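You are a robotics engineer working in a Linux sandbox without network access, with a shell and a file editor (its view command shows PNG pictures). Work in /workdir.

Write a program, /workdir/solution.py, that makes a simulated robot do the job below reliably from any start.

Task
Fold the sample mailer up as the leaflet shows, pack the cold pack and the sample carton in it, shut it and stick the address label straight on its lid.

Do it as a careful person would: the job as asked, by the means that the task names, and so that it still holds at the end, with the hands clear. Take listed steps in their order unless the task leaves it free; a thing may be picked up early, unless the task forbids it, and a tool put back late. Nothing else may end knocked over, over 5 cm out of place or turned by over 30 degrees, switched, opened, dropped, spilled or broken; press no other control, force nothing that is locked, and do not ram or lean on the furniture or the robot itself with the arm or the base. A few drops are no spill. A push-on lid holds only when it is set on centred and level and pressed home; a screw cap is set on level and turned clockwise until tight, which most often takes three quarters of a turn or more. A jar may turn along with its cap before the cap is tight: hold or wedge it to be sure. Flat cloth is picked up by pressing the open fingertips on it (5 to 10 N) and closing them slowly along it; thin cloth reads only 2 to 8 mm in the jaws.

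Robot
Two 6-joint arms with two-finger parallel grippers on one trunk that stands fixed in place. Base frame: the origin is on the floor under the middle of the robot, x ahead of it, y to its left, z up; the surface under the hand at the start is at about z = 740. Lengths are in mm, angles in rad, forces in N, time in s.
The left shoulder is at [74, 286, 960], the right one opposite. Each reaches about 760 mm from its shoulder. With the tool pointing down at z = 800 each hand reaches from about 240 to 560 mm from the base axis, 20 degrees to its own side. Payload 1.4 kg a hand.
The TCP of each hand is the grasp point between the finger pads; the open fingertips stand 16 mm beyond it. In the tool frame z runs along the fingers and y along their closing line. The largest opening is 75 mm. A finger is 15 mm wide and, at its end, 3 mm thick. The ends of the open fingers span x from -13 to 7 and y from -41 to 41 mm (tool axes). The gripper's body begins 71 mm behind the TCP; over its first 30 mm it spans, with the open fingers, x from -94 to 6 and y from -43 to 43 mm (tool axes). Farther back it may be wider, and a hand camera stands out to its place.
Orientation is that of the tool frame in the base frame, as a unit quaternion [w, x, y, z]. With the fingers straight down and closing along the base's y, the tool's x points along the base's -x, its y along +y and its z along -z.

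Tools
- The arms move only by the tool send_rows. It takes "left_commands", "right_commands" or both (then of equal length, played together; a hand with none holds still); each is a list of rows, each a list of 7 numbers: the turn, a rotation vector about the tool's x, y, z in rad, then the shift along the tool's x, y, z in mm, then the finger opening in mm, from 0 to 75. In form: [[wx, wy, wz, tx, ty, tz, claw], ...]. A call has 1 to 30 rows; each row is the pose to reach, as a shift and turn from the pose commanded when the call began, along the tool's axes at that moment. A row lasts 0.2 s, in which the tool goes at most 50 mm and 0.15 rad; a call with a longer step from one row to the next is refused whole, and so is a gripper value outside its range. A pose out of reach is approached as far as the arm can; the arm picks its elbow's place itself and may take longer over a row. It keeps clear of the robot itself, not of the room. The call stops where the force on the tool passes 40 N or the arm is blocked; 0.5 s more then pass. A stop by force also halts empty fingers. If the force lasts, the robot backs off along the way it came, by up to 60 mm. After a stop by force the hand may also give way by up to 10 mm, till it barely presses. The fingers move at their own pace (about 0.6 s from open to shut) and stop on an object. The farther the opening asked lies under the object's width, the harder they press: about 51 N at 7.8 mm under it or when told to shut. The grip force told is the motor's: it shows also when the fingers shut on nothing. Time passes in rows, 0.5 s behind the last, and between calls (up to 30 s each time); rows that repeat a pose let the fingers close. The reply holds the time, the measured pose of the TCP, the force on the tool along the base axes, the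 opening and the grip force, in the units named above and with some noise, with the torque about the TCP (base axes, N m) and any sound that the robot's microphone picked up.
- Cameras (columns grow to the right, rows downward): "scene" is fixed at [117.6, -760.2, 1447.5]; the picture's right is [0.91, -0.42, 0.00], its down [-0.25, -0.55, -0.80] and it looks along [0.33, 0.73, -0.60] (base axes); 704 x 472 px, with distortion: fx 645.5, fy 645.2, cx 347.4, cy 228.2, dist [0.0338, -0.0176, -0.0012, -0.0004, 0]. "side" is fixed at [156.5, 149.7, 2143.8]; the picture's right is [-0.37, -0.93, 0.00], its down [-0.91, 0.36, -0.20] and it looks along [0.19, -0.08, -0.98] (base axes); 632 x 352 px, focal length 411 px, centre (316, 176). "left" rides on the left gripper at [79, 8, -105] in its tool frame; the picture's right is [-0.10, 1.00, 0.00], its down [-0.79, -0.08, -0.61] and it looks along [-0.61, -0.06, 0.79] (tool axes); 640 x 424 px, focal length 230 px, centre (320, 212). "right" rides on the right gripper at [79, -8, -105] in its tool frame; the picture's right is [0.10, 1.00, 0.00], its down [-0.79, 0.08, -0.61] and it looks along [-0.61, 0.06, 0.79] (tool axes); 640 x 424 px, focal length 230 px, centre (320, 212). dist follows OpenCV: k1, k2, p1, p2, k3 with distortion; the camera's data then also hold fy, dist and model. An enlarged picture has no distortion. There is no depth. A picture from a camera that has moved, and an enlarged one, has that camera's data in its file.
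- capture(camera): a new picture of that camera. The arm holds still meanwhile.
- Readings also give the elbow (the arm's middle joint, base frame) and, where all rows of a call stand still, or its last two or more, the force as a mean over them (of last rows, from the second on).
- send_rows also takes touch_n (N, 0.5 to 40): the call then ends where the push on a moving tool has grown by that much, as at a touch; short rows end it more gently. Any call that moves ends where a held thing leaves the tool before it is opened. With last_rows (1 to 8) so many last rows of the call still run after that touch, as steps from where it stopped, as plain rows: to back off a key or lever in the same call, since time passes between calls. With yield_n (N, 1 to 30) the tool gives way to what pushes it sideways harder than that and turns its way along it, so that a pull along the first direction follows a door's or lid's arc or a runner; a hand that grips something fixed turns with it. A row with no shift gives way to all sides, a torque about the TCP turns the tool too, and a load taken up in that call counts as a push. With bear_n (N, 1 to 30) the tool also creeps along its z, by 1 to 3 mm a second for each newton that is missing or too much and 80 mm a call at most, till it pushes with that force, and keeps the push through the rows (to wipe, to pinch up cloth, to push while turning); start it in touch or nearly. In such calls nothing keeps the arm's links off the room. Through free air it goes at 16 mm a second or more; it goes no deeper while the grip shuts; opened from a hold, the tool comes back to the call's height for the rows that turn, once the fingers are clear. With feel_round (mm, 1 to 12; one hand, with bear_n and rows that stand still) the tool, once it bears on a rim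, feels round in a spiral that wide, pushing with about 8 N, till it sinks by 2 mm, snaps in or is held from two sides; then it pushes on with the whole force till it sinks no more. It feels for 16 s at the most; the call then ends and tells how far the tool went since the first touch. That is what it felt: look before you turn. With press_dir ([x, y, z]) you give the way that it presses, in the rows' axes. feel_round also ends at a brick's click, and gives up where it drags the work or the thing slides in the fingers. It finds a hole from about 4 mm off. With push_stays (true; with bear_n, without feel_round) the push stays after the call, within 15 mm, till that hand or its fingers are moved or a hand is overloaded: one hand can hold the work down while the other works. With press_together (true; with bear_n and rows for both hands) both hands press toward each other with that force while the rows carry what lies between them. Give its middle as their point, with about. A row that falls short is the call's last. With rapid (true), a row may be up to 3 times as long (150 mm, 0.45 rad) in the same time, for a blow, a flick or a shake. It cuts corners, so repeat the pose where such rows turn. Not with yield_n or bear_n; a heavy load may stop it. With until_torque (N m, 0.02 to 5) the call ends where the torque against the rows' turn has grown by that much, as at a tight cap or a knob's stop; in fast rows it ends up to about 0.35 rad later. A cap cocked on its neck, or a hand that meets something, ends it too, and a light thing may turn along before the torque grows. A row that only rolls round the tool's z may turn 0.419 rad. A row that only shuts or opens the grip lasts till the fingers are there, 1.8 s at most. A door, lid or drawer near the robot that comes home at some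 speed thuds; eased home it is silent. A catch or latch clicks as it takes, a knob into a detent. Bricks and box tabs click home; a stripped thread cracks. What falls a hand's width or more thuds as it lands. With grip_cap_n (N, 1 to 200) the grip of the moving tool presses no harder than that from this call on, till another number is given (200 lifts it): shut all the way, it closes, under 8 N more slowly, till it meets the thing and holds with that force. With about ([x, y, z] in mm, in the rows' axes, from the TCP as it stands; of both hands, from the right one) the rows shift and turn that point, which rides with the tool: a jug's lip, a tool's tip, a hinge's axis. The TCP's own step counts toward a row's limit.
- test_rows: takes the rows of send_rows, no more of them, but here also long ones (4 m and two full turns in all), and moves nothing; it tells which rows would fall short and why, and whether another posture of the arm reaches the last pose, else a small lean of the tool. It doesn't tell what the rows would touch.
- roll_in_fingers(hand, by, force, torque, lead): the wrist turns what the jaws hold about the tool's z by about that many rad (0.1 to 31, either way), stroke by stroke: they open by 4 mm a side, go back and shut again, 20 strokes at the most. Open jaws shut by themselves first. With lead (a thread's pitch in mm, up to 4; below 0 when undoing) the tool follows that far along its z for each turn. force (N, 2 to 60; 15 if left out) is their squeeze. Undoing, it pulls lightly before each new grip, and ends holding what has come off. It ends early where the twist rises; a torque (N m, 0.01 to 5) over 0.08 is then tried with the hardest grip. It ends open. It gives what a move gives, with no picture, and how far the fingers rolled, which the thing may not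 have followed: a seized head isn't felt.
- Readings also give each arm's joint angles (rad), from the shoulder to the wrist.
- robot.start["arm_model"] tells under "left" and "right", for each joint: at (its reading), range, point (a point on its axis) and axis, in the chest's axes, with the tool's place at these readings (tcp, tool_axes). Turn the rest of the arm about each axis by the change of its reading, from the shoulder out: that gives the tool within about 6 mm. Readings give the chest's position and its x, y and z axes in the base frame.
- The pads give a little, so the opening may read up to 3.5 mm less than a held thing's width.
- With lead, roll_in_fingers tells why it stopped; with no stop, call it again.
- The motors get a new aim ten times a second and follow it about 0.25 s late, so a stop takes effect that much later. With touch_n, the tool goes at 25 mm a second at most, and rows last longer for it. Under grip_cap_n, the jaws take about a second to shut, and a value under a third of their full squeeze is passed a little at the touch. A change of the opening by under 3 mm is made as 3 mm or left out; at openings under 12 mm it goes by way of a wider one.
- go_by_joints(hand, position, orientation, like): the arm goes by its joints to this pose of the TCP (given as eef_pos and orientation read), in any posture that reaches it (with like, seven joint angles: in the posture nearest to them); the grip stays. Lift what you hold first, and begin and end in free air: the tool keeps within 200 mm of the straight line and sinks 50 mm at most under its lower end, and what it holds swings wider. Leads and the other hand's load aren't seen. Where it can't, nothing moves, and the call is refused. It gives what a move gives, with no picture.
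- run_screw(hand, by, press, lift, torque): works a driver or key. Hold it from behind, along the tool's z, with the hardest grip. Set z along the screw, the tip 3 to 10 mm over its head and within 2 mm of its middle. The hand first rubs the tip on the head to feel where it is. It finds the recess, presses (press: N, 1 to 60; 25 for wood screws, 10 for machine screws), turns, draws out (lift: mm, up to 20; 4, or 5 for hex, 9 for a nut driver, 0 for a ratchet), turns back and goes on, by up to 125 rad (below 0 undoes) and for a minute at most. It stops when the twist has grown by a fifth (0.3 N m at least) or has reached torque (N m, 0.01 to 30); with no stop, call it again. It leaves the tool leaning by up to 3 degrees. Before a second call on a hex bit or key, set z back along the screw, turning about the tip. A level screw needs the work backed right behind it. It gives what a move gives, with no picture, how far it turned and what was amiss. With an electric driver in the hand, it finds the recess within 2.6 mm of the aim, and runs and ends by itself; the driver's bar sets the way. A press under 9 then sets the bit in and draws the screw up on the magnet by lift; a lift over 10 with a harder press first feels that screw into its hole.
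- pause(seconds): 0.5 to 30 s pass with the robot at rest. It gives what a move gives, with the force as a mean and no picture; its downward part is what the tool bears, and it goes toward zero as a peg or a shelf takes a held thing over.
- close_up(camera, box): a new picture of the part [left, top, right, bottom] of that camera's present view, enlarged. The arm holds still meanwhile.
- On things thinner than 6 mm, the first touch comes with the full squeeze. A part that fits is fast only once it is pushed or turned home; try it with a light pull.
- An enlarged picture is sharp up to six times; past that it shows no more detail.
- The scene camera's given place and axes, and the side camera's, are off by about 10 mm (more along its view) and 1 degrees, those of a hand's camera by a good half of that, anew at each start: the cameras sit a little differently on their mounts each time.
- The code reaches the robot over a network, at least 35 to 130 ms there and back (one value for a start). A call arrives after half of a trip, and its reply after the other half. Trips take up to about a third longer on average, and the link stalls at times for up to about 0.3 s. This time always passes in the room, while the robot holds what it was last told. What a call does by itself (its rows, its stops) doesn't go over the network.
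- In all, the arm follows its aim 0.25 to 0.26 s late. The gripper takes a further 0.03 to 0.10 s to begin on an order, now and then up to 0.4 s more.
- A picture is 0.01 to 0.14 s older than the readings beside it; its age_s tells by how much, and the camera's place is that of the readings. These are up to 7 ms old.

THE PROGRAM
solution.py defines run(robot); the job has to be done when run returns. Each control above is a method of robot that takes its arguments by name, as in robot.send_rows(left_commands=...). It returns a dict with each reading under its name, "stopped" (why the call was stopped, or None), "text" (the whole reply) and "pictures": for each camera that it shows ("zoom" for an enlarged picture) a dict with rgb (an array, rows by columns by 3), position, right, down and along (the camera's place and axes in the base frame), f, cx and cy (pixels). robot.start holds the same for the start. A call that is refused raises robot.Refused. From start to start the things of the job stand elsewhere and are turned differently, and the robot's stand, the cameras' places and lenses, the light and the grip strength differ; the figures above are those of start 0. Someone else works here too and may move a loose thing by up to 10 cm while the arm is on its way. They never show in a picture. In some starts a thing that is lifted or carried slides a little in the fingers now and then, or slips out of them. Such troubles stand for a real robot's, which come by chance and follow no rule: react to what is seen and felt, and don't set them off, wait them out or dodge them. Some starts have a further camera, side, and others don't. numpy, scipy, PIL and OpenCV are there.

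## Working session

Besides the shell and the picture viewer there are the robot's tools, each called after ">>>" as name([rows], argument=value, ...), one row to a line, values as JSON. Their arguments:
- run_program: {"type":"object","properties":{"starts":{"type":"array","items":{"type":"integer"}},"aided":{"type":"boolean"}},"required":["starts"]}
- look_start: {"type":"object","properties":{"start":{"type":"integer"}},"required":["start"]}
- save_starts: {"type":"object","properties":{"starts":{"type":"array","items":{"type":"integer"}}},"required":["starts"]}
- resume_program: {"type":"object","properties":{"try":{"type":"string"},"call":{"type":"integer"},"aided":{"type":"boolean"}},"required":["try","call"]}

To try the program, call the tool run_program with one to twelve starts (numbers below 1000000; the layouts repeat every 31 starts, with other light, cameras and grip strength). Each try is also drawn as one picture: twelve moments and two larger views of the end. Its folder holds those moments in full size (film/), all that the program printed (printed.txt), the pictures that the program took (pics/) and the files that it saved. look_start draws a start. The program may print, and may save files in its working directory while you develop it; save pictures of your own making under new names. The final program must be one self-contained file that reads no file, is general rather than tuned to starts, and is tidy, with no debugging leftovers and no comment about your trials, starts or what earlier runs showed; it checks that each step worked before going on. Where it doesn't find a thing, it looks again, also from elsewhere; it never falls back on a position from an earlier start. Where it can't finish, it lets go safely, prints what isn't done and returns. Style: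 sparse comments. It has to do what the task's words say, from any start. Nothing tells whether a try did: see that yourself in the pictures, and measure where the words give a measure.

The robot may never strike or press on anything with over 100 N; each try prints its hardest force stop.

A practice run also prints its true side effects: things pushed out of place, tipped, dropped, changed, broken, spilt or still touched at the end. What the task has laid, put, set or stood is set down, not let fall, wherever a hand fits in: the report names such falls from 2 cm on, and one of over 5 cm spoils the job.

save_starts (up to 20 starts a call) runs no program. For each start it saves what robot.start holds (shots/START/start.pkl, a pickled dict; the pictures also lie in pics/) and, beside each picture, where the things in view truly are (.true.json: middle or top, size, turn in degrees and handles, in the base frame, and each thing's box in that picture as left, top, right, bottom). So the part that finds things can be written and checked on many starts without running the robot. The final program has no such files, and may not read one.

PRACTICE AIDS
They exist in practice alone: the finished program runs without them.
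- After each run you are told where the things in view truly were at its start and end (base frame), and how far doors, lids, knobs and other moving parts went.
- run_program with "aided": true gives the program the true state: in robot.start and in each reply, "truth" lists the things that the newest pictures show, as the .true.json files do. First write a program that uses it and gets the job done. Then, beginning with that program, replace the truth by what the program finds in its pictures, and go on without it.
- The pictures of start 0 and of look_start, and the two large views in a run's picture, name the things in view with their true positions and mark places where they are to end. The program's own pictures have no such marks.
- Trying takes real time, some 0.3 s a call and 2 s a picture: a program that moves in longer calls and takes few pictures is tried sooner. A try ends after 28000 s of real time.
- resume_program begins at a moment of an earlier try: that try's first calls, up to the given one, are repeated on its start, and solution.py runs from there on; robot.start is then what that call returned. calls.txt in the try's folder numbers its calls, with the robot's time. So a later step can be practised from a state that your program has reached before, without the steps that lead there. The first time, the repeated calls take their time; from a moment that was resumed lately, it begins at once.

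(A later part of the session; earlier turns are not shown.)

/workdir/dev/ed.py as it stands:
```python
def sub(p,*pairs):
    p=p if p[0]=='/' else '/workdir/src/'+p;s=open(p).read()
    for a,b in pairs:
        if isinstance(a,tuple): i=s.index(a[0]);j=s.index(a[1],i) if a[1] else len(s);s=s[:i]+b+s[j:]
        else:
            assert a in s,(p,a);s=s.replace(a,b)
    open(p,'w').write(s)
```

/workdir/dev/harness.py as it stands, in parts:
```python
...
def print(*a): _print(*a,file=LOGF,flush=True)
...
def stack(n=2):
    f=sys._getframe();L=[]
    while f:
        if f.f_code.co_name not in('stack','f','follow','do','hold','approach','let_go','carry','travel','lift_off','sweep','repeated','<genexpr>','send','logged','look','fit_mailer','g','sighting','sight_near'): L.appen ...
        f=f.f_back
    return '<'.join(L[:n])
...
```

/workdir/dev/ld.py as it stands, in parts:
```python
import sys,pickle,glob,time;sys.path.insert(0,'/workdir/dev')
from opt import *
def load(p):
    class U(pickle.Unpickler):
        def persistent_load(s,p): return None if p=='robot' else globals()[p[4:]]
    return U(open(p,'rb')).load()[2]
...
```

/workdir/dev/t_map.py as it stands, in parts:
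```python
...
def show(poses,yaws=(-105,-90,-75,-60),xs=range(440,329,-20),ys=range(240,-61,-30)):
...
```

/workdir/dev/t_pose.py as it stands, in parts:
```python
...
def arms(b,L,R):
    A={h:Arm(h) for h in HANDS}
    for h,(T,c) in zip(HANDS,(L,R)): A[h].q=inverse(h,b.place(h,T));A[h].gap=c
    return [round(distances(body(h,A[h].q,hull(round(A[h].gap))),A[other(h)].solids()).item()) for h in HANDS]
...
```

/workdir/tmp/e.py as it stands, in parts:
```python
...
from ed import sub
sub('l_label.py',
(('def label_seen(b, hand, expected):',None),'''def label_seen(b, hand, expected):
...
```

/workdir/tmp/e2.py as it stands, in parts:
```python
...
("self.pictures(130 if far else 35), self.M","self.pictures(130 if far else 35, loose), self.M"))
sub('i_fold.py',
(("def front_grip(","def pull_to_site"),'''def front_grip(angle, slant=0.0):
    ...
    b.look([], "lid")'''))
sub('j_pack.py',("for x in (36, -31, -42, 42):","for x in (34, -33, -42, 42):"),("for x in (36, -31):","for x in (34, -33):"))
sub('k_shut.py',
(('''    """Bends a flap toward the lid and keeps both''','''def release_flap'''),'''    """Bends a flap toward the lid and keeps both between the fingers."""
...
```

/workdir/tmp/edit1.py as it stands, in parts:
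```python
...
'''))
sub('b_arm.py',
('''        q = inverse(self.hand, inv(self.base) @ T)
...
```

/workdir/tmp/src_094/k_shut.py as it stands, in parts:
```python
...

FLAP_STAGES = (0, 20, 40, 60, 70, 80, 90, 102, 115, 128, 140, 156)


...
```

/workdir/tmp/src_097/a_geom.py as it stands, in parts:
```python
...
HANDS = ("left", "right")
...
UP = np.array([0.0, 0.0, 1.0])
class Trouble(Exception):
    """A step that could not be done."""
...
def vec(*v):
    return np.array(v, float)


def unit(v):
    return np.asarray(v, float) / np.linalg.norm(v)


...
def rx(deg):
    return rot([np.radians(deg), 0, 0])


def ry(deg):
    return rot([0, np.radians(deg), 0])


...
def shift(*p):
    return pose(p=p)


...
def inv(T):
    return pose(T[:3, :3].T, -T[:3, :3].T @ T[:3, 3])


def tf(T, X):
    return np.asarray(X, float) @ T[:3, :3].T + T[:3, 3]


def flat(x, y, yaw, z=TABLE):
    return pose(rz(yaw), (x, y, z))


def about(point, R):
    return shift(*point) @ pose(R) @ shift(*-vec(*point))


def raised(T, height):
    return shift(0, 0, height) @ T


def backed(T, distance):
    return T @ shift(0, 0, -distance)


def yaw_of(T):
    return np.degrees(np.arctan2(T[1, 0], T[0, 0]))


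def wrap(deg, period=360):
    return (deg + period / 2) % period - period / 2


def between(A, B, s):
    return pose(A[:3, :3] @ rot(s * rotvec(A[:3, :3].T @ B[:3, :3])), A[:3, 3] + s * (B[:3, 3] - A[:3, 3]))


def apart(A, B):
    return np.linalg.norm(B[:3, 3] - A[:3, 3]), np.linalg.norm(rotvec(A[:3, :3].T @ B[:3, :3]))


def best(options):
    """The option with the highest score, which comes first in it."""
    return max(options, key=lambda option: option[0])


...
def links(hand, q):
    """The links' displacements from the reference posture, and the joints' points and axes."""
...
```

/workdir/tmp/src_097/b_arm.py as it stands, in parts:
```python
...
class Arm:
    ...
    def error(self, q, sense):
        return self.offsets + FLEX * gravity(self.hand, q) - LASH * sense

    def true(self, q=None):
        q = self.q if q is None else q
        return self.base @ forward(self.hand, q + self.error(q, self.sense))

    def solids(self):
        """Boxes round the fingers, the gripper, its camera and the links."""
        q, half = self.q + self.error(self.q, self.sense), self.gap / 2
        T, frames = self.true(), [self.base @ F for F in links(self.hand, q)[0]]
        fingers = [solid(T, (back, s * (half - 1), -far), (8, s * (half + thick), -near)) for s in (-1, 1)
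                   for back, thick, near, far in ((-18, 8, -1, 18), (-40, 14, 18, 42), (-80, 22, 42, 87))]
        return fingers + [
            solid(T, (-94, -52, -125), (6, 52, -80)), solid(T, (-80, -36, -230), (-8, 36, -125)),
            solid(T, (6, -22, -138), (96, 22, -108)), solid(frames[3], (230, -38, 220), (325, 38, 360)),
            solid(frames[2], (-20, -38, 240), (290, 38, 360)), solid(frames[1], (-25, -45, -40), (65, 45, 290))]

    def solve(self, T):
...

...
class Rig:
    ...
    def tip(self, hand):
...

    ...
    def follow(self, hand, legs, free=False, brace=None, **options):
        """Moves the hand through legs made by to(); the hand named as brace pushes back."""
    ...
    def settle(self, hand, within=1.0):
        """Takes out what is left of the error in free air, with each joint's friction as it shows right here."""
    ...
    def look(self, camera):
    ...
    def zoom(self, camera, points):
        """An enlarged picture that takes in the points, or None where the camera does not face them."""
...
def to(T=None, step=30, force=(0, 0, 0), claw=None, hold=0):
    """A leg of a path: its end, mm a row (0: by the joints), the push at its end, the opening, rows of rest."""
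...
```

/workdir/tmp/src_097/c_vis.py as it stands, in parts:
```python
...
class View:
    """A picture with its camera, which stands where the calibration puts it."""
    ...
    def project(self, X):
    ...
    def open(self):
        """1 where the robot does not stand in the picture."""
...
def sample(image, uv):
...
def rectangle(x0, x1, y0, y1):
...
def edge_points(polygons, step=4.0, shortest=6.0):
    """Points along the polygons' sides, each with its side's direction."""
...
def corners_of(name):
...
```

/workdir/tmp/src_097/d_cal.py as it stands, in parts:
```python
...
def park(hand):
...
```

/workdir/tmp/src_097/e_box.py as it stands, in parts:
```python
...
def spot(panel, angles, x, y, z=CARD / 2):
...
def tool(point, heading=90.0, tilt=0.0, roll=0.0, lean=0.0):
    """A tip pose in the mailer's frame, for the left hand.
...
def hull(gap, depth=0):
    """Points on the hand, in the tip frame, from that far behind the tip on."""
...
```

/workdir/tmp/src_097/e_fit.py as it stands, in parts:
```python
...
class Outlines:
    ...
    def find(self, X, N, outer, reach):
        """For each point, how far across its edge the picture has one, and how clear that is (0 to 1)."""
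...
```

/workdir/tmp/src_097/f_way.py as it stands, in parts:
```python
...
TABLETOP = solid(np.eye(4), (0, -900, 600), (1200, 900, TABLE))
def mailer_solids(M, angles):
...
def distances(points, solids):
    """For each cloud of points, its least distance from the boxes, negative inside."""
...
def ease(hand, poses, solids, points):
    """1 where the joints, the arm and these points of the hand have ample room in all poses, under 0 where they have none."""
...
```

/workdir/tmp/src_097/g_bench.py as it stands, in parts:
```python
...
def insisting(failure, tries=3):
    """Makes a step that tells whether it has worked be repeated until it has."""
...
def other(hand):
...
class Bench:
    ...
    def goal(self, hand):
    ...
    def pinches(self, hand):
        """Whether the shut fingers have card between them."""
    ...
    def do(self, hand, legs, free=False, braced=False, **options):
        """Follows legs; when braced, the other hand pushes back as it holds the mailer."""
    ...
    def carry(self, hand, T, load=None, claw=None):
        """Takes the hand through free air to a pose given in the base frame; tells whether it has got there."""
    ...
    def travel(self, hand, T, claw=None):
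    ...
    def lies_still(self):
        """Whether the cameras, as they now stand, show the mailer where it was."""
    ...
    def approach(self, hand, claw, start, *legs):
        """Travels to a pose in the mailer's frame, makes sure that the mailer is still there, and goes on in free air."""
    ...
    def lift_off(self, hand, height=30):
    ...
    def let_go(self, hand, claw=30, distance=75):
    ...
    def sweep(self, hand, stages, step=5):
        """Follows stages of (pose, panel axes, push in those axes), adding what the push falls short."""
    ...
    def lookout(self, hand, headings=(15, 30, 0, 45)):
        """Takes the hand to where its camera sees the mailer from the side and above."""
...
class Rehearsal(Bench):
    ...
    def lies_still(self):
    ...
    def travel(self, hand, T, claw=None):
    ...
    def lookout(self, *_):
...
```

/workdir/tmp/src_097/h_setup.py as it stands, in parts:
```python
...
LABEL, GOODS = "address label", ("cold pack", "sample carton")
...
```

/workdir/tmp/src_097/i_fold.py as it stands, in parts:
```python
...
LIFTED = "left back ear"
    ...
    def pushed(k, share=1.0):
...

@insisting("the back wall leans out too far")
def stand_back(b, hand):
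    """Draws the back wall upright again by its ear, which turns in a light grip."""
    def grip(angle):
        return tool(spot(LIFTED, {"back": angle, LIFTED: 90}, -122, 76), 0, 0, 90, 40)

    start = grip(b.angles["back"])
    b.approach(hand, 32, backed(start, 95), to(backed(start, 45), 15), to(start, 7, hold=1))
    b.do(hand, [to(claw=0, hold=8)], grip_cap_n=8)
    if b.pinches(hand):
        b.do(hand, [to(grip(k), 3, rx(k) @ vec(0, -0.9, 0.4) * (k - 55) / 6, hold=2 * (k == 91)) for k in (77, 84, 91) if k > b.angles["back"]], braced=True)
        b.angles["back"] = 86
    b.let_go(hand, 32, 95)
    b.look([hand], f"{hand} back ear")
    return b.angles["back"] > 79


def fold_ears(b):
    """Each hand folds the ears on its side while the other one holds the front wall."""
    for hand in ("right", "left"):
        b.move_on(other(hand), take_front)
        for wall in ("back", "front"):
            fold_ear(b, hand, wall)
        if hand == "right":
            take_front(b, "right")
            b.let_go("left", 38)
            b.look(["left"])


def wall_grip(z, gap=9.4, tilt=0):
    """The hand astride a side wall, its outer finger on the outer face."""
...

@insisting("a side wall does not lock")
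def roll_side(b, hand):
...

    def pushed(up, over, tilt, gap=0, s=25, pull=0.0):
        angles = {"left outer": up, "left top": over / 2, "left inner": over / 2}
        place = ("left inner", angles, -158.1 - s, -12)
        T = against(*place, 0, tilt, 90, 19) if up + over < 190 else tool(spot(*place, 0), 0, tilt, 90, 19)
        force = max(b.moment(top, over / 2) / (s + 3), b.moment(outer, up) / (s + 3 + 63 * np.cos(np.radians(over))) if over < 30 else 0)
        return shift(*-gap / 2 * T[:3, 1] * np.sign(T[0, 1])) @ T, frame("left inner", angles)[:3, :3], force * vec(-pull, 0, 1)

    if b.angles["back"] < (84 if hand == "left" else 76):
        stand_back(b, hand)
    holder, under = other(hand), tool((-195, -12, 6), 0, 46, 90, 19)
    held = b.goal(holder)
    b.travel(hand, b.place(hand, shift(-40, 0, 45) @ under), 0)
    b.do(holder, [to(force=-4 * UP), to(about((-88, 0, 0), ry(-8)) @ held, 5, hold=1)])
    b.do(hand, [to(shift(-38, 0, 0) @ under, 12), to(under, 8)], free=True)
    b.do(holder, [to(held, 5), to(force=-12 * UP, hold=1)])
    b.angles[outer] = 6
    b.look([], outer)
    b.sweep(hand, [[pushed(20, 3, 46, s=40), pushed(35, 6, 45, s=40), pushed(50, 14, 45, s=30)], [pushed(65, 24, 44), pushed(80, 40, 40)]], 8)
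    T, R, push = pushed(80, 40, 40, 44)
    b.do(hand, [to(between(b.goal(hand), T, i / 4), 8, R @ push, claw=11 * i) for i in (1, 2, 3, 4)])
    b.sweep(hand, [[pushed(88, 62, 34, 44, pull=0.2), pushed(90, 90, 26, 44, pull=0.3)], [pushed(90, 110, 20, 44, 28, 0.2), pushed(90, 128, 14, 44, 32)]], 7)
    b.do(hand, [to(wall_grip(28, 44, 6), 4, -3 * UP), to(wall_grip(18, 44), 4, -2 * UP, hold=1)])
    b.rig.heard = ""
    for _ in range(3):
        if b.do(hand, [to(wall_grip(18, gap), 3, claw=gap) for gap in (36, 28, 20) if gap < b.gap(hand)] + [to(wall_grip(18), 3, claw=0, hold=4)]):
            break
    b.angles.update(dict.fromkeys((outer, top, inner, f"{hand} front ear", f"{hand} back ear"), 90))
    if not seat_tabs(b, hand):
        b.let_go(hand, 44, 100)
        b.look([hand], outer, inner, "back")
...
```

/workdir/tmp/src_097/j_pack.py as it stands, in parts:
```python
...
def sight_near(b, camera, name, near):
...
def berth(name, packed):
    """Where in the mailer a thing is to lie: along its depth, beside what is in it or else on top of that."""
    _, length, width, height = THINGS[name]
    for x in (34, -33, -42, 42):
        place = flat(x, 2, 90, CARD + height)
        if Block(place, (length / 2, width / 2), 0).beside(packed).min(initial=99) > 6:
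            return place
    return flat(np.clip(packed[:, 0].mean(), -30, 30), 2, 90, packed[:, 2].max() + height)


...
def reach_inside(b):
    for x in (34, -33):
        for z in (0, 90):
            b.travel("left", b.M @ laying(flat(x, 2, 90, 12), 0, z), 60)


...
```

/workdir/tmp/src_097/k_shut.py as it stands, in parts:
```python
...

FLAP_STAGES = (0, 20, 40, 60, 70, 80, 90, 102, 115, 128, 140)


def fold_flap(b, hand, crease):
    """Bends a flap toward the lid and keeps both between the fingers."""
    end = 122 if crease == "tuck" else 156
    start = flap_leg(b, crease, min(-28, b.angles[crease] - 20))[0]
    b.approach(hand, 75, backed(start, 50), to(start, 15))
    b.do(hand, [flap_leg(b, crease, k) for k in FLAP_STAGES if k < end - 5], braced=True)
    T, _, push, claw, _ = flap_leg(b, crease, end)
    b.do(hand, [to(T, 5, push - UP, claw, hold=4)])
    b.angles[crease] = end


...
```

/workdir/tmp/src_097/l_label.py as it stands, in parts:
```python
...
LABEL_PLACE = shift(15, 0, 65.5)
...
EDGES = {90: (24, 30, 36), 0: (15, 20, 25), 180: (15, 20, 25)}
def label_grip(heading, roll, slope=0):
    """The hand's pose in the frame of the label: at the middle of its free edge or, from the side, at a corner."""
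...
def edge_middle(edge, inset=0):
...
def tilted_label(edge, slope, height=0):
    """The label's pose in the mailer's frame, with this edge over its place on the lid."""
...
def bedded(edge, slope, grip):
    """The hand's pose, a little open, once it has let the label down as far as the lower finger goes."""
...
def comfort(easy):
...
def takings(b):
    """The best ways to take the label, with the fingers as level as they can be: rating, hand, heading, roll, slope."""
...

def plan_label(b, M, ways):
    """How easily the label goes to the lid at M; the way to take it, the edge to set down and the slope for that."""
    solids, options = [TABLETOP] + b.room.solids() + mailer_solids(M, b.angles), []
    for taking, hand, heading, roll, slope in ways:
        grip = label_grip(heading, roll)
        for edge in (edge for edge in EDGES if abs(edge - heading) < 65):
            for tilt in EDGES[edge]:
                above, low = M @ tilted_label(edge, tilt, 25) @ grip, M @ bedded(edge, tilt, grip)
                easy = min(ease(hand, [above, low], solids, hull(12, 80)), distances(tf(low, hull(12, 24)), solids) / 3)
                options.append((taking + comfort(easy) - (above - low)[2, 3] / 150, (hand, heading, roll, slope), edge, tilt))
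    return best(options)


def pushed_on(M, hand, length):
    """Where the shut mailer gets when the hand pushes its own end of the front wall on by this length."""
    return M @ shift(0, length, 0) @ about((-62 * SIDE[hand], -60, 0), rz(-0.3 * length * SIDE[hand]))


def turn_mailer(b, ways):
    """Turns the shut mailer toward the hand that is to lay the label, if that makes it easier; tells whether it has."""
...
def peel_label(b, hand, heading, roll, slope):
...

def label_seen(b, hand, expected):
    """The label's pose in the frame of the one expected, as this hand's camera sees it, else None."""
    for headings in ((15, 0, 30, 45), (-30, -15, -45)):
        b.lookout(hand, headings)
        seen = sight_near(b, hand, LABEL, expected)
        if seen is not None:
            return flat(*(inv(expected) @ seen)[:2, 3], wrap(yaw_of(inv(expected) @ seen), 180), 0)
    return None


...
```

```bash
cd /workdir && cat > tmp/e1.py <<'E'
import sys;sys.path.insert(0,'/workdir/dev')
from ed import sub
sub('k_shut.py',
 ("128, 140)\n","128, 140, 156)\n"),
 (('    """Bends a flap toward the lid and keeps both','    start = flap_leg'),'''    """Bends a flap toward the lid and keeps both between the fingers. The left wing is pinched flat, for a firm hold."""
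    end = {"tuck": 122, "left wing": 172, "right wing": 155}[crease]
'''),
 ("push - UP, claw, hold=4","push - UP, claw if end < 170 else 0, hold=4"))
sub('j_pack.py',("(34, -33, -42, 42)","(36, -30, -42, 42)"),("(34, -33):","(36, -30):"))
sub('b_arm.py',
 (('    def solids(self):','        fingers = ['),'''    def solids(self, q=None, gap=None):
        """Boxes round the fingers, the gripper, its camera and the links."""
        q, half = self.q if q is None else q, (gap or self.gap) / 2
        T, frames = self.true(q), [self.base @ F for F in links(self.hand, q + self.error(q, self.sense))[0]]
'''))
sub('i_fold.py',
 (('@insisting("the back wall leans out too far")','def fold_ears'),'''def stand_back(b, hand):
    """Draws the back wall upright again by its ear, which turns in a light grip."""
    def grip(angle):
        return tool(spot(LIFTED, {"back": angle, LIFTED: 90}, -122, 76), 0, 0, 90, 40)

    start = grip(b.angles["back"])
    b.approach(hand, 32, backed(start, 95), to(backed(start, 45), 15), to(start, 7, hold=1))
    b.do(hand, [to(claw=0, hold=8)], grip_cap_n=8)
    if b.pinches(hand):
        b.do(hand, [to(grip(k), 3, rx(k) @ vec(0, -0.9, 0.4) * force, hold=hold)
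                    for k, force, hold in ((77, 3.7, 0), (84, 5, 0), (91, 6, 2), (93, 9, 15)) if k > b.angles["back"]], braced=True)
        b.angles["back"] = 86
    b.let_go(hand, 32, 95)
    b.look([hand], f"{hand} back ear")


'''),
 (('    if b.angles["back"] < (84 if hand','    b.do(hand, [to(wall_grip(28, 44, 6)'),'''    if b.angles[outer] < 25:
        for _ in range(4):
            if b.angles["back"] < (81.5 if hand == "left" else 76):
                with contextlib.suppress(Miss):
                    stand_back(b, hand)
        get_under(b, hand)
        b.sweep(hand, [[pushed(20, 3, 46, s=40), pushed(35, 6, 45, s=40), pushed(50, 14, 45, s=30)], [pushed(65, 24, 44), pushed(80, 40, 40)]], 8)
        T, R, push = pushed(80, 40, 40, 44)
        b.do(hand, [to(between(b.goal(hand), T, i / 4), 8, R @ push, claw=11 * i) for i in (1, 2, 3, 4)])
        b.sweep(hand, [[pushed(88, 62, 34, 44, pull=0.2), pushed(90, 90, 26, 44, pull=0.3)]], 7)
    else:
        right_again(b, hand)
    b.sweep(hand, [[pushed(90, 110, 20, 44, 28, 0.2), pushed(90, 128, 14, 44, 32)]], 7)
'''),
 ('@insisting("a side wall does not lock")','''def get_under(b, hand):
    """Slips the shut fingers under a flat side wall, while the other hand tips the mailer."""
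    holder, under = other(hand), tool((-195, -12, 6), 0, 46, 90, 19)
    held = b.goal(holder)
    b.travel(hand, b.place(hand, shift(-40, 0, 45) @ under), 0)
    b.do(holder, [to(force=-4 * UP), to(about((-88, 0, 0), ry(-8)) @ held, 5, hold=1)])
    b.do(hand, [to(shift(-38, 0, 0) @ under, 12), to(under, 8)], free=True)
    b.do(holder, [to(held, 5), to(force=-12 * UP, hold=1)])
    b.angles[hand + " outer"] = 6
    b.look([], hand + " outer")


def right_again(b, hand):
    """Stands up a side wall that has sprung half open, with one finger outside it and the other over the inner wall."""
    def astride(angle, gap, tilt, out=0):
        T = tool(spot("left outer", {"left outer": angle}, -126, -12, -out), 0, tilt, 90, 19)
        return shift(*gap / 2 * T[:3, 1] * np.sign(T[0, 1])) @ T

    start = astride(b.angles[hand + " outer"], 75, 52, 12)
    b.approach(hand, 75, backed(start, 70), to(start, 10))
    b.do(hand, [to(astride(k, gap, tilt), 5, (k / 25, 0, 0), gap) for k, gap, tilt in ((65, 75, 50), (88, 68, 46), (90, 56, 42), (90, 44, 36))],
         braced=True)


@insisting("a side wall does not lock")'''))
sub('l_label.py',
 (('def plan_label','def pushed_on'),'''def presses(point, edge, claw):
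    """Ways to set the fingertips down on a point of the lid, side by side along an edge of the label: merit, pose, opening."""
    return [(-abs(tilt) / 300, tool(point, edge + flip, tilt) @ shift(-tilt / 6, 0, 0), claw)
            for tilt in (0, 12, -12, 24, -24, 36) for flip in (0, 180)]


def pins(edge, slope):
    """Ways to pin the label by the edge that it stands on."""
    places = [tf(tilted_label(edge, slope), edge_middle(edge, 8) + (x, 0, 0)) for x in ((0, 28, -28) if edge == 90 else (0,))]
    return presses(places[0], edge, 44 if edge == 90 else 20) + [
        (-0.1 - tilt / 400, tool(place, heading, tilt, roll) @ shift(-6, 0, 0), 0)
        for tilt in (20, 40) for roll in (0, 60, -60) for place in places for heading in range(0, 360, 30)]


def easiest(hand, M, options, solids):
    """The best of such ways with the mailer at M: rating, pose, opening."""
    found = -9, None, 0
    for merit, T, claw in options:
        if 1 + merit > found[0]:
            found = best([found, (merit + ease(hand, [M @ T, raised(M @ T, 40)], solids, hull(claw, 40)), M @ T, claw)])
    return found


def plan_label(b, M, ways):
    """How easily the label goes to the lid at M; the way to take it, the edge to set down and the slope for that."""
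    solids, options, found = [TABLETOP] + b.room.solids() + mailer_solids(M, b.angles), [], (-99,)
    for taking, hand, heading, roll, slope in ways:
        grip = label_grip(heading, roll)
        for edge in (edge for edge in EDGES if abs(edge - heading) < 65):
            for tilt in EDGES[edge]:
                above, low = M @ tilted_label(edge, tilt, 25) @ grip, M @ bedded(edge, tilt, grip)
                easy = min(ease(hand, [above, low], solids, hull(12, 80)), distances(tf(low, hull(12, 24)), solids) / 3)
                options.append((taking + comfort(easy) - (above - low)[2, 3] / 150, (hand, heading, roll, slope), edge, tilt))
    for rating, (hand, heading, roll, slope), edge, tilt in sorted(options, reverse=True)[:40]:
        if rating + comfort(0.6) > found[0]:
            arm = b.rig.arms[hand]
            beside = arm.solids(arm.solve(M @ tilted_label(edge, tilt) @ label_grip(heading, roll)), 12)
            pinning = easiest(other(hand), M, pins(edge, tilt), solids + beside)[0]
            found = best([found, (rating + comfort(min(0.6, pinning - 0.2)), (hand, heading, roll, slope), edge, tilt)])
    return found


'''),
 (('def label_seen',None),'''def drooping(grip, sag):
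    """Points round the label as it hangs on both sides of the fingers; sag is that of an 80 mm length."""
    x, y = edge_points([rectangle(-45, 45, -22, 22)], 5)[0].T
    out = x - grip[0, 3]
    free = 45 - grip[0, 3] * np.sign(out)
    slope = sag * out * (6 * free ** 2 - 4 * free * abs(out) + out ** 2) / (3 * 80 ** 4)
    return np.c_[x - 0.57 * slope ** 2 * out, y, -slope * out]


def fit_held(view, tip, grip):
    """The hand's pose in the frame of the label that it holds, from the label's outline; None where that does not show."""
    T = tip @ inv(grip)
    scale = apart(T, view.pose)[0] / view.focal[0]
    disc = cv2.getStructuringElement(cv2.MORPH_ELLIPSE, (2 * int(5 / scale) + 1,) * 2)
    mask = cv2.morphologyEx(view.mask("white").astype(np.uint8), cv2.MORPH_CLOSE, disc)
    field = scale * (cv2.distanceTransform(1 - mask, cv2.DIST_L2, 5) - cv2.distanceTransform(mask, cv2.DIST_L2, 5))

    def misses(v):
        return sample(field, view.project(tf(T @ flat(*v[:3], 0), drooping(grip, v[3]))))

    v, firmness = vec(0, 0, 0, 12), np.diag([0.05, 0.05, 0.1, 0.01])
    for reach in np.repeat((20, 10, 5, 2, 1), 4):
        r = misses(v)
        J = np.stack([misses(v + e) - misses(v - e) for e in np.eye(4) / 2], 1)
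        w = 1 / (1 + (r / reach) ** 2) ** 2
        v -= np.linalg.solve(J.T @ (J * w[:, None]) + firmness, J.T @ (w * r) + firmness @ (v - (0, 0, 0, 12)))
    return inv(flat(*v[:3], 0)) @ grip if np.mean(abs(misses(v)) < 1) > 0.6 else None


def bring_label(b, hand, grip, above):
    """Carries the label to this pose over the lid; gives the grip as the other hand's camera shows it, else None."""
    for _ in range(3):
        if b.carry(hand, b.M @ above @ grip, tf(inv(grip), corners_of(LABEL)), 0) and b.lies_still():
            break
        b.rig.follow(hand, [to(raised(b.rig.arms[hand].goal, 30), 12)], free=True)
        b.look([other(hand)])
    for headings in ((15, 0, 30, 45), (-30, -15, -45)):
        b.lookout(other(hand), headings)
        view = b.rig.zoom(other(hand), tf(b.rig.tip(hand) @ inv(grip), 1.9 * corners_of(LABEL)))
        seen = view and fit_held(view, b.rig.tip(hand), grip)
        if seen is not None:
            return seen
    return None


def press_label(b, hand, options):
    """Sets the fingertips down on the label in the easiest of these ways; tells whether they bear on it."""
    rating, T, claw = easiest(hand, b.M, options, b.solids(hand))
    if rating < -0.4:
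        return False
    b.travel(hand, raised(T, 35), claw)
    b.rig.follow(hand, [to(raised(T, 9), 8, hold=1)], free=True)
    b.rig.settle(hand, 2)
    return b.rig.follow(hand, [to(T, 2), to(force=-4 * UP, hold=1), to(force=-8 * UP, hold=2)])


def lay_label(b, hand, grip, edge, tilt):
    """Sets the label down on its edge, where the other hand pins it while the fingers let it down and draw out."""
    touching, helper = tilted_label(edge, tilt), other(hand)
    b.rig.follow(hand, [to(b.M @ raised(touching, 17) @ grip, 4, hold=1)], free=True)
    b.rig.settle(hand, 1.5)
    b.rig.follow(hand, [to(b.M @ touching @ grip, 2, hold=1)])
    options = pins(edge, tilt)
    while not press_label(b, helper, options):
        b.rig.follow(helper, [to(raised(b.rig.tip(helper), 30), 12)])
        options = [option for option in options if option[2] == 0 and apart(b.M @ option[1], b.rig.tip(helper))[1] > 0.5]
        if easiest(helper, b.M, options, b.solids(helper))[0] < 0:
            raise Trouble("the label cannot be pinned down")
    low = b.M @ bedded(edge, tilt, grip)
    away = unit((low - b.rig.tip(helper))[:3, 3] * (1, 1, 0))
    b.rig.follow(hand, [to(b.M @ touching @ shift(0, 0, 6) @ grip, 3, claw=12, hold=3), to(low, 2, hold=1),
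                        to(shift(*30 * away) @ low, 2, hold=1), to(shift(*36 * away + 40 * UP) @ low, 8)])
    b.lift_off(helper)
    b.travel(hand, park(hand))


def label_on_lid(b, hands):
    """The label's pose in the mailer's frame if it lies on the lid, else None."""
    b.look(hands)
    for hand in hands:
        for headings in ((15, 0, 30, 45), (-30, -15, -45)):
            b.lookout(hand, headings)
            seen = sight_near(b, hand, LABEL, b.M @ LABEL_PLACE)
            if seen is not None:
                return flat(*(inv(b.M) @ seen)[:2, 3], wrap(yaw_of(inv(b.M) @ seen), 180), LABEL_PLACE[2, 3])
    return None


def rub_label(b, hand, place):
    for y, claw in ((0, 0), (-12, 64), (12, 64)):
        press_label(b, hand, presses(tf(place, (0, y, 0.5)), 90, claw))
        b.lift_off(hand)


@insisting("the label did not come onto the lid")
def stick_label(b):
    for last in (False, False, True):
        find(b, LABEL)
        ways = takings(b)
        if last or not turn_mailer(b, ways):
            break
    _, (hand, heading, roll, slope), edge, tilt = plan_label(b, b.M, ways)
    peel_label(b, hand, heading, roll, slope)
    grip = label_grip(heading, roll)
    for first in (True, False, False):
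        seen = bring_label(b, hand, grip, tilted_label(edge, tilt, 32))
        if seen is None and not first:
            break
        grip = grip if seen is None else seen
        lay_label(b, hand, grip, edge, tilt)
        place = label_on_lid(b, [other(hand)])
        if place is not None:
            break
    b.travel(hand, park(hand))
    rub_label(b, other(hand), LABEL_PLACE if place is None else place)
    place = label_on_lid(b, HANDS)
    if place is not None and abs(yaw_of(place)) > 6:
        raise Trouble("the label does not lie straight on the lid")
    return place is not None
'''))
E
python tmp/e1.py; cat > tmp/q.py <<'E'
import sys,re,json;sys.path.insert(0,'/workdir/dev')
from ld import *
b=load('/workdir/runs/097_start9/ck_9.pkl')
p=json.load(open('/workdir/runs/097_start9/pics/759_zoom.json'));p['rgb']=cv2.imread('/workdir/runs/097_start9/pics/759_zoom.png')[:,:,::-1]
v=View(p,'right',b.rig);grip=label_grip(115,-90);tip=b.M@shift(2,-1,2)@tilted_label(90,30,32)@grip
import opt
for d in ((0,0,0),(6,-5,8),(-8,4,-10)):
    g=flat(*d,0)@grip;s=fit_held(v,tip,g);print(None if s is None else ((grip@inv(s))[:3,3],yaw_of(grip@inv(s))))
im=v.rgb[:,:,::-1].copy();s=fit_held(v,tip,grip);s=grip if s is None else s
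for sag,c in((0,(255,0,0)),(12,(0,255,0)),(24,(0,0,255))):
  for u in v.project(tf(tip@inv(s),drooping(grip,sag))): cv2.circle(im,tuple(u.round().astype(int)),1,c,-1)
cv2.imwrite('/workdir/tmp/m.png',cv2.resize(im,None,fx=2,fy=2))
E
python tmp/q.py
```

```text
(array([-1.1,  3.5, -0. ]), np.float64(1.3141747436304752))
(array([-1.2,  3.7,  0. ]), np.float64(1.039903461036155))
(array([-1.1,  3.4,  0. ]), np.float64(1.6292339588096911))
```

View /workdir/tmp/m.png

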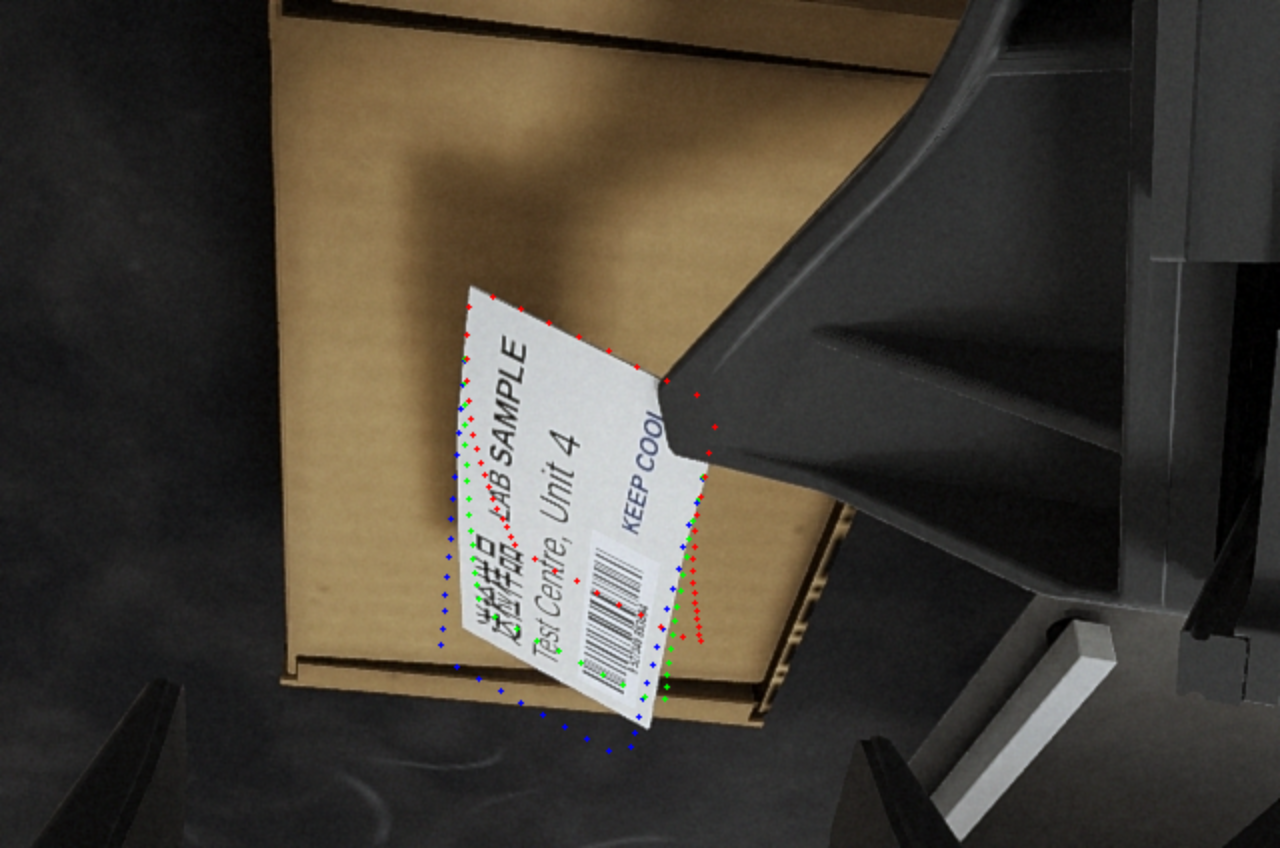

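```bash
cd /workdir && ls && wc -l src/*.py && cat src/l_label.py
```

```text
dev
pics
runs
shots
solution.py
src
src_old
start0
tmp
   218 src/a_geom.py
   211 src/b_arm.py
   269 src/c_vis.py
   109 src/d_cal.py
    72 src/e_box.py
   162 src/e_fit.py
   140 src/f_room.py
    88 src/f_way.py
   292 src/g_bench.py
   261 src/h_setup.py
   386 src/i_fold.py
   133 src/j_pack.py
   127 src/k_shut.py
   244 src/l_label.py
    41 src/m_run.py
  2753 total


# ---------------------------------------------------------------- the label

LABEL_PLACE = shift(15, 0, 65.5)
# Edges of the label, by the heading toward them, with the slopes at which it can be set down on each.
EDGES = {90: (24, 30, 36), 0: (15, 20, 25), 180: (15, 20, 25)}


def label_grip(heading, roll, slope=0):
    """The hand's pose in the frame of the label: at the middle of its free edge or, from the side, at a corner."""
    c = np.cos(np.radians(heading))
    corner = (14 * c - 45 * np.sign(c), -10 - 9 * c * c if c * roll > 0 else -13, 0)
    return tool(corner if abs(c) > 0.4 else (0, -10, 0), heading, 90 - slope, roll)


def edge_middle(edge, inset=0):
    return rz(edge)[:, 0] * (45 - inset, 22 - inset, 0)


def tilted_label(edge, slope, height=0):
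    """The label's pose in the mailer's frame, with this edge over its place on the lid."""
    return raised(LABEL_PLACE, height) @ about(edge_middle(edge), rot(np.radians(slope) * np.cross(UP, rz(edge)[:, 0])))


def bedded(edge, slope, grip):
    """The hand's pose, a little open, once it has let the label down as far as the lower finger goes."""
    T = tilted_label(edge, slope) @ shift(0, 0, 6) @ grip
    low = tilted_label(edge, 5) @ grip
    return shift(*(low - tilted_label(edge, slope) @ grip)[:2, 3], LABEL_PLACE[2, 3] + 1 - tf(T, hull(12)[:24])[:, 2].min()) @ T


def comfort(easy):
    return min(0.5, easy, 3 * easy - 0.4) + 0.1 * easy


def takings(b):
    """The best ways to take the label, with the fingers as level as they can be: rating, hand, heading, roll, slope."""
    solids, options = [TABLETOP] + b.room.solids(), []
    for hand in HANDS:
        for roll, headings in ((90, range(25, 181, 5)), (-90, range(-5, 156, 5))):
            for heading in headings:
                poses = {slope: b.things[LABEL] @ label_grip(heading, roll, slope) for slope in range(3, 34, 3)}
                rating, slope = best((comfort(ease(hand, [T, backed(T, 30)], solids, hull(30, 80))) - slope / 40, slope)
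                                     for slope, T in poses.items())
                options.append((rating, hand, heading, roll, slope))
    return sorted(options, reverse=True)[:30]


def presses(point, edge, claw):
    """Ways to set the fingertips down on a point of the lid, side by side along an edge of the label: merit, pose, opening."""
    return [(-abs(tilt) / 300, tool(point, edge + flip, tilt) @ shift(-tilt / 6, 0, 0), claw)
            for tilt in (0, 12, -12, 24, -24, 36) for flip in (0, 180)]


def pins(edge, slope):
    """Ways to pin the label by the edge that it stands on."""
    places = [tf(tilted_label(edge, slope), edge_middle(edge, 8) + (x, 0, 0)) for x in ((0, 28, -28) if edge == 90 else (0,))]
    return presses(places[0], edge, 44 if edge == 90 else 20) + [
        (-0.1 - tilt / 400, tool(place, heading, tilt, roll) @ shift(-6, 0, 0), 0)
        for tilt in (20, 40) for roll in (0, 60, -60) for place in places for heading in range(0, 360, 30)]


def easiest(hand, M, options, solids):
    """The best of such ways with the mailer at M: rating, pose, opening."""
    found = -9, None, 0
    for merit, T, claw in options:
        if 1 + merit > found[0]:
            found = best([found, (merit + ease(hand, [M @ T, raised(M @ T, 40)], solids, hull(claw, 40)), M @ T, claw)])
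    return found


def plan_label(b, M, ways):
    """How easily the label goes to the lid at M; the way to take it, the edge to set down and the slope for that."""
    solids, options, found = [TABLETOP] + b.room.solids() + mailer_solids(M, b.angles), [], (-99,)
    for taking, hand, heading, roll, slope in ways:
        grip = label_grip(heading, roll)
        for edge in (edge for edge in EDGES if abs(edge - heading) < 65):
            for tilt in EDGES[edge]:
                above, low = M @ tilted_label(edge, tilt, 25) @ grip, M @ bedded(edge, tilt, grip)
                easy = min(ease(hand, [above, low], solids, hull(12, 80)), distances(tf(low, hull(12, 24)), solids) / 3)
                options.append((taking + comfort(easy) - (above - low)[2, 3] / 150, (hand, heading, roll, slope), edge, tilt))
    for rating, (hand, heading, roll, slope), edge, tilt in sorted(options, reverse=True)[:40]:
        if rating + comfort(0.6) > found[0]:
            arm = b.rig.arms[hand]
            beside = arm.solids(arm.solve(M @ tilted_label(edge, tilt) @ label_grip(heading, roll)), 12)
            pinning = easiest(other(hand), M, pins(edge, tilt), solids + beside)[0]
            found = best([found, (rating + comfort(min(0.6, pinning - 0.2)), (hand, heading, roll, slope), edge, tilt)])
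    return found


def pushed_on(M, hand, length):
    """Where the shut mailer gets when the hand pushes its own end of the front wall on by this length."""
    return M @ shift(0, length, 0) @ about((-62 * SIDE[hand], -60, 0), rz(-0.3 * length * SIDE[hand]))


def turn_mailer(b, ways):
    """Turns the shut mailer toward the hand that is to lay the label, if that makes it easier; tells whether it has."""
    options = [(plan_label(b, b.M, ways)[0] + 0.15, None, 0)]
    for hand in HANDS:
        for pushes in ((30,), (60,), (60, 30), (60, 60)):
            M = functools.reduce(lambda M, length: pushed_on(M, hand, length), pushes, b.M)
            if distances(mailer_points(M, b.angles), b.room.solids()) > 25:
                options.append((plan_label(b, M, ways)[0] - sum(pushes) / 600, hand, pushes[0]))
    _, hand, length = best(options)
    if hand:
        start = tool((-62, -82, 35), 0, 35)
        b.approach(hand, 0, raised(start, 55), to(start, 10))
        b.do(hand, [to(shift(0, 18 + length, 0) @ start, 5, (0, 1, 0), hold=1), to(start, 12), to(raised(start, 55), 20)])
        b.M = pushed_on(b.M, hand, length)
        b.look(HANDS)
    return hand is not None


def peel_label(b, hand, heading, roll, slope):
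    T = b.things[LABEL] @ label_grip(heading, roll, slope)
    b.travel(other(hand), park(other(hand)))
    b.travel(hand, backed(T, 32), 30)
    b.rig.settle(hand, 2)
    b.rig.follow(hand, [to(T, 6, hold=1)], free=True)
    b.rig.settle(hand, 1.5)
    b.rig.follow(hand, [to(claw=14, hold=2), to(claw=0, hold=5)])
    b.rig.follow(hand, [to(raised(T, 10), 2), to(raised(backed(T, 15), 45), 6)])


def drooping(grip, sag):
    """Points round the label as it hangs on both sides of the fingers; sag is that of an 80 mm length."""
    x, y = edge_points([rectangle(-45, 45, -22, 22)], 5)[0].T
    out = x - grip[0, 3]
    free = 45 - grip[0, 3] * np.sign(out)
    slope = sag * out * (6 * free ** 2 - 4 * free * abs(out) + out ** 2) / (3 * 80 ** 4)
    return np.c_[x - 0.57 * slope ** 2 * out, y, -slope * out]


def fit_held(view, tip, grip):
    """The hand's pose in the frame of the label that it holds, from the label's outline; None where that does not show."""
    T = tip @ inv(grip)
    scale = apart(T, view.pose)[0] / view.focal[0]
    disc = cv2.getStructuringElement(cv2.MORPH_ELLIPSE, (2 * int(5 / scale) + 1,) * 2)
    mask = cv2.morphologyEx(view.mask("white").astype(np.uint8), cv2.MORPH_CLOSE, disc)
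    field = scale * (cv2.distanceTransform(1 - mask, cv2.DIST_L2, 5) - cv2.distanceTransform(mask, cv2.DIST_L2, 5))

    def misses(v):
        return sample(field, view.project(tf(T @ flat(*v[:3], 0), drooping(grip, v[3]))))

    v, firmness = vec(0, 0, 0, 12), np.diag([0.05, 0.05, 0.1, 0.01])
    for reach in np.repeat((20, 10, 5, 2, 1), 4):
        r = misses(v)
        J = np.stack([misses(v + e) - misses(v - e) for e in np.eye(4) / 2], 1)
        w = 1 / (1 + (r / reach) ** 2) ** 2
        v -= np.linalg.solve(J.T @ (J * w[:, None]) + firmness, J.T @ (w * r) + firmness @ (v - (0, 0, 0, 12)))
    return inv(flat(*v[:3], 0)) @ grip if np.mean(abs(misses(v)) < 1) > 0.6 else None


def bring_label(b, hand, grip, above):
    """Carries the label to this pose over the lid; gives the grip as the other hand's camera shows it, else None."""
    for _ in range(3):
        if b.carry(hand, b.M @ above @ grip, tf(inv(grip), corners_of(LABEL)), 0) and b.lies_still():
            break
        b.rig.follow(hand, [to(raised(b.rig.arms[hand].goal, 30), 12)], free=True)
        b.look([other(hand)])
    for headings in ((15, 0, 30, 45), (-30, -15, -45)):
        b.lookout(other(hand), headings)
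        view = b.rig.zoom(other(hand), tf(b.rig.tip(hand) @ inv(grip), 1.9 * corners_of(LABEL)))
        seen = view and fit_held(view, b.rig.tip(hand), grip)
        if seen is not None:
            return seen
    return None


def press_label(b, hand, options):
    """Sets the fingertips down on the label in the easiest of these ways; tells whether they bear on it."""
    rating, T, claw = easiest(hand, b.M, options, b.solids(hand))
    if rating < -0.4:
        return False
    b.travel(hand, raised(T, 35), claw)
    b.rig.follow(hand, [to(raised(T, 9), 8, hold=1)], free=True)
    b.rig.settle(hand, 2)
    return b.rig.follow(hand, [to(T, 2), to(force=-4 * UP, hold=1), to(force=-8 * UP, hold=2)])


def lay_label(b, hand, grip, edge, tilt):
    """Sets the label down on its edge, where the other hand pins it while the fingers let it down and draw out."""
    touching, helper = tilted_label(edge, tilt), other(hand)
    b.rig.follow(hand, [to(b.M @ raised(touching, 17) @ grip, 4, hold=1)], free=True)
    b.rig.settle(hand, 1.5)
    b.rig.follow(hand, [to(b.M @ touching @ grip, 2, hold=1)])
    options = pins(edge, tilt)
    while not press_label(b, helper, options):
        b.rig.follow(helper, [to(raised(b.rig.tip(helper), 30), 12)])
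        options = [option for option in options if option[2] == 0 and apart(b.M @ option[1], b.rig.tip(helper))[1] > 0.5]
        if easiest(helper, b.M, options, b.solids(helper))[0] < 0:
            raise Trouble("the label cannot be pinned down")
    low = b.M @ bedded(edge, tilt, grip)
    away = unit((low - b.rig.tip(helper))[:3, 3] * (1, 1, 0))
    b.rig.follow(hand, [to(b.M @ touching @ shift(0, 0, 6) @ grip, 3, claw=12, hold=3), to(low, 2, hold=1),
                        to(shift(*30 * away) @ low, 2, hold=1), to(shift(*36 * away + 40 * UP) @ low, 8)])
    b.lift_off(helper)
    b.travel(hand, park(hand))


def label_on_lid(b, hands):
    """The label's pose in the mailer's frame if it lies on the lid, else None."""
    b.look(hands)
    for hand in hands:
        for headings in ((15, 0, 30, 45), (-30, -15, -45)):
            b.lookout(hand, headings)
            seen = sight_near(b, hand, LABEL, b.M @ LABEL_PLACE)
            if seen is not None:
                return flat(*(inv(b.M) @ seen)[:2, 3], wrap(yaw_of(inv(b.M) @ seen), 180), LABEL_PLACE[2, 3])
    return None


def rub_label(b, hand, place):
    for y, claw in ((0, 0), (-12, 64), (12, 64)):
        press_label(b, hand, presses(tf(place, (0, y, 0.5)), 90, claw))
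        b.lift_off(hand)


@insisting("the label did not come onto the lid")
def stick_label(b):
    for last in (False, False, True):
        find(b, LABEL)
        ways = takings(b)
        if last or not turn_mailer(b, ways):
            break
    _, (hand, heading, roll, slope), edge, tilt = plan_label(b, b.M, ways)
    peel_label(b, hand, heading, roll, slope)
    grip = label_grip(heading, roll)
    for first in (True, False, False):
        seen = bring_label(b, hand, grip, tilted_label(edge, tilt, 32))
        if seen is None and not first:
            break
        grip = grip if seen is None else seen
        lay_label(b, hand, grip, edge, tilt)
        place = label_on_lid(b, [other(hand)])
        if place is not None:
            break
    b.travel(hand, park(hand))
    rub_label(b, other(hand), LABEL_PLACE if place is None else place)
    place = label_on_lid(b, HANDS)
    if place is not None and abs(yaw_of(place)) > 6:
        raise Trouble("the label does not lie straight on the lid")
    return place is not None
```

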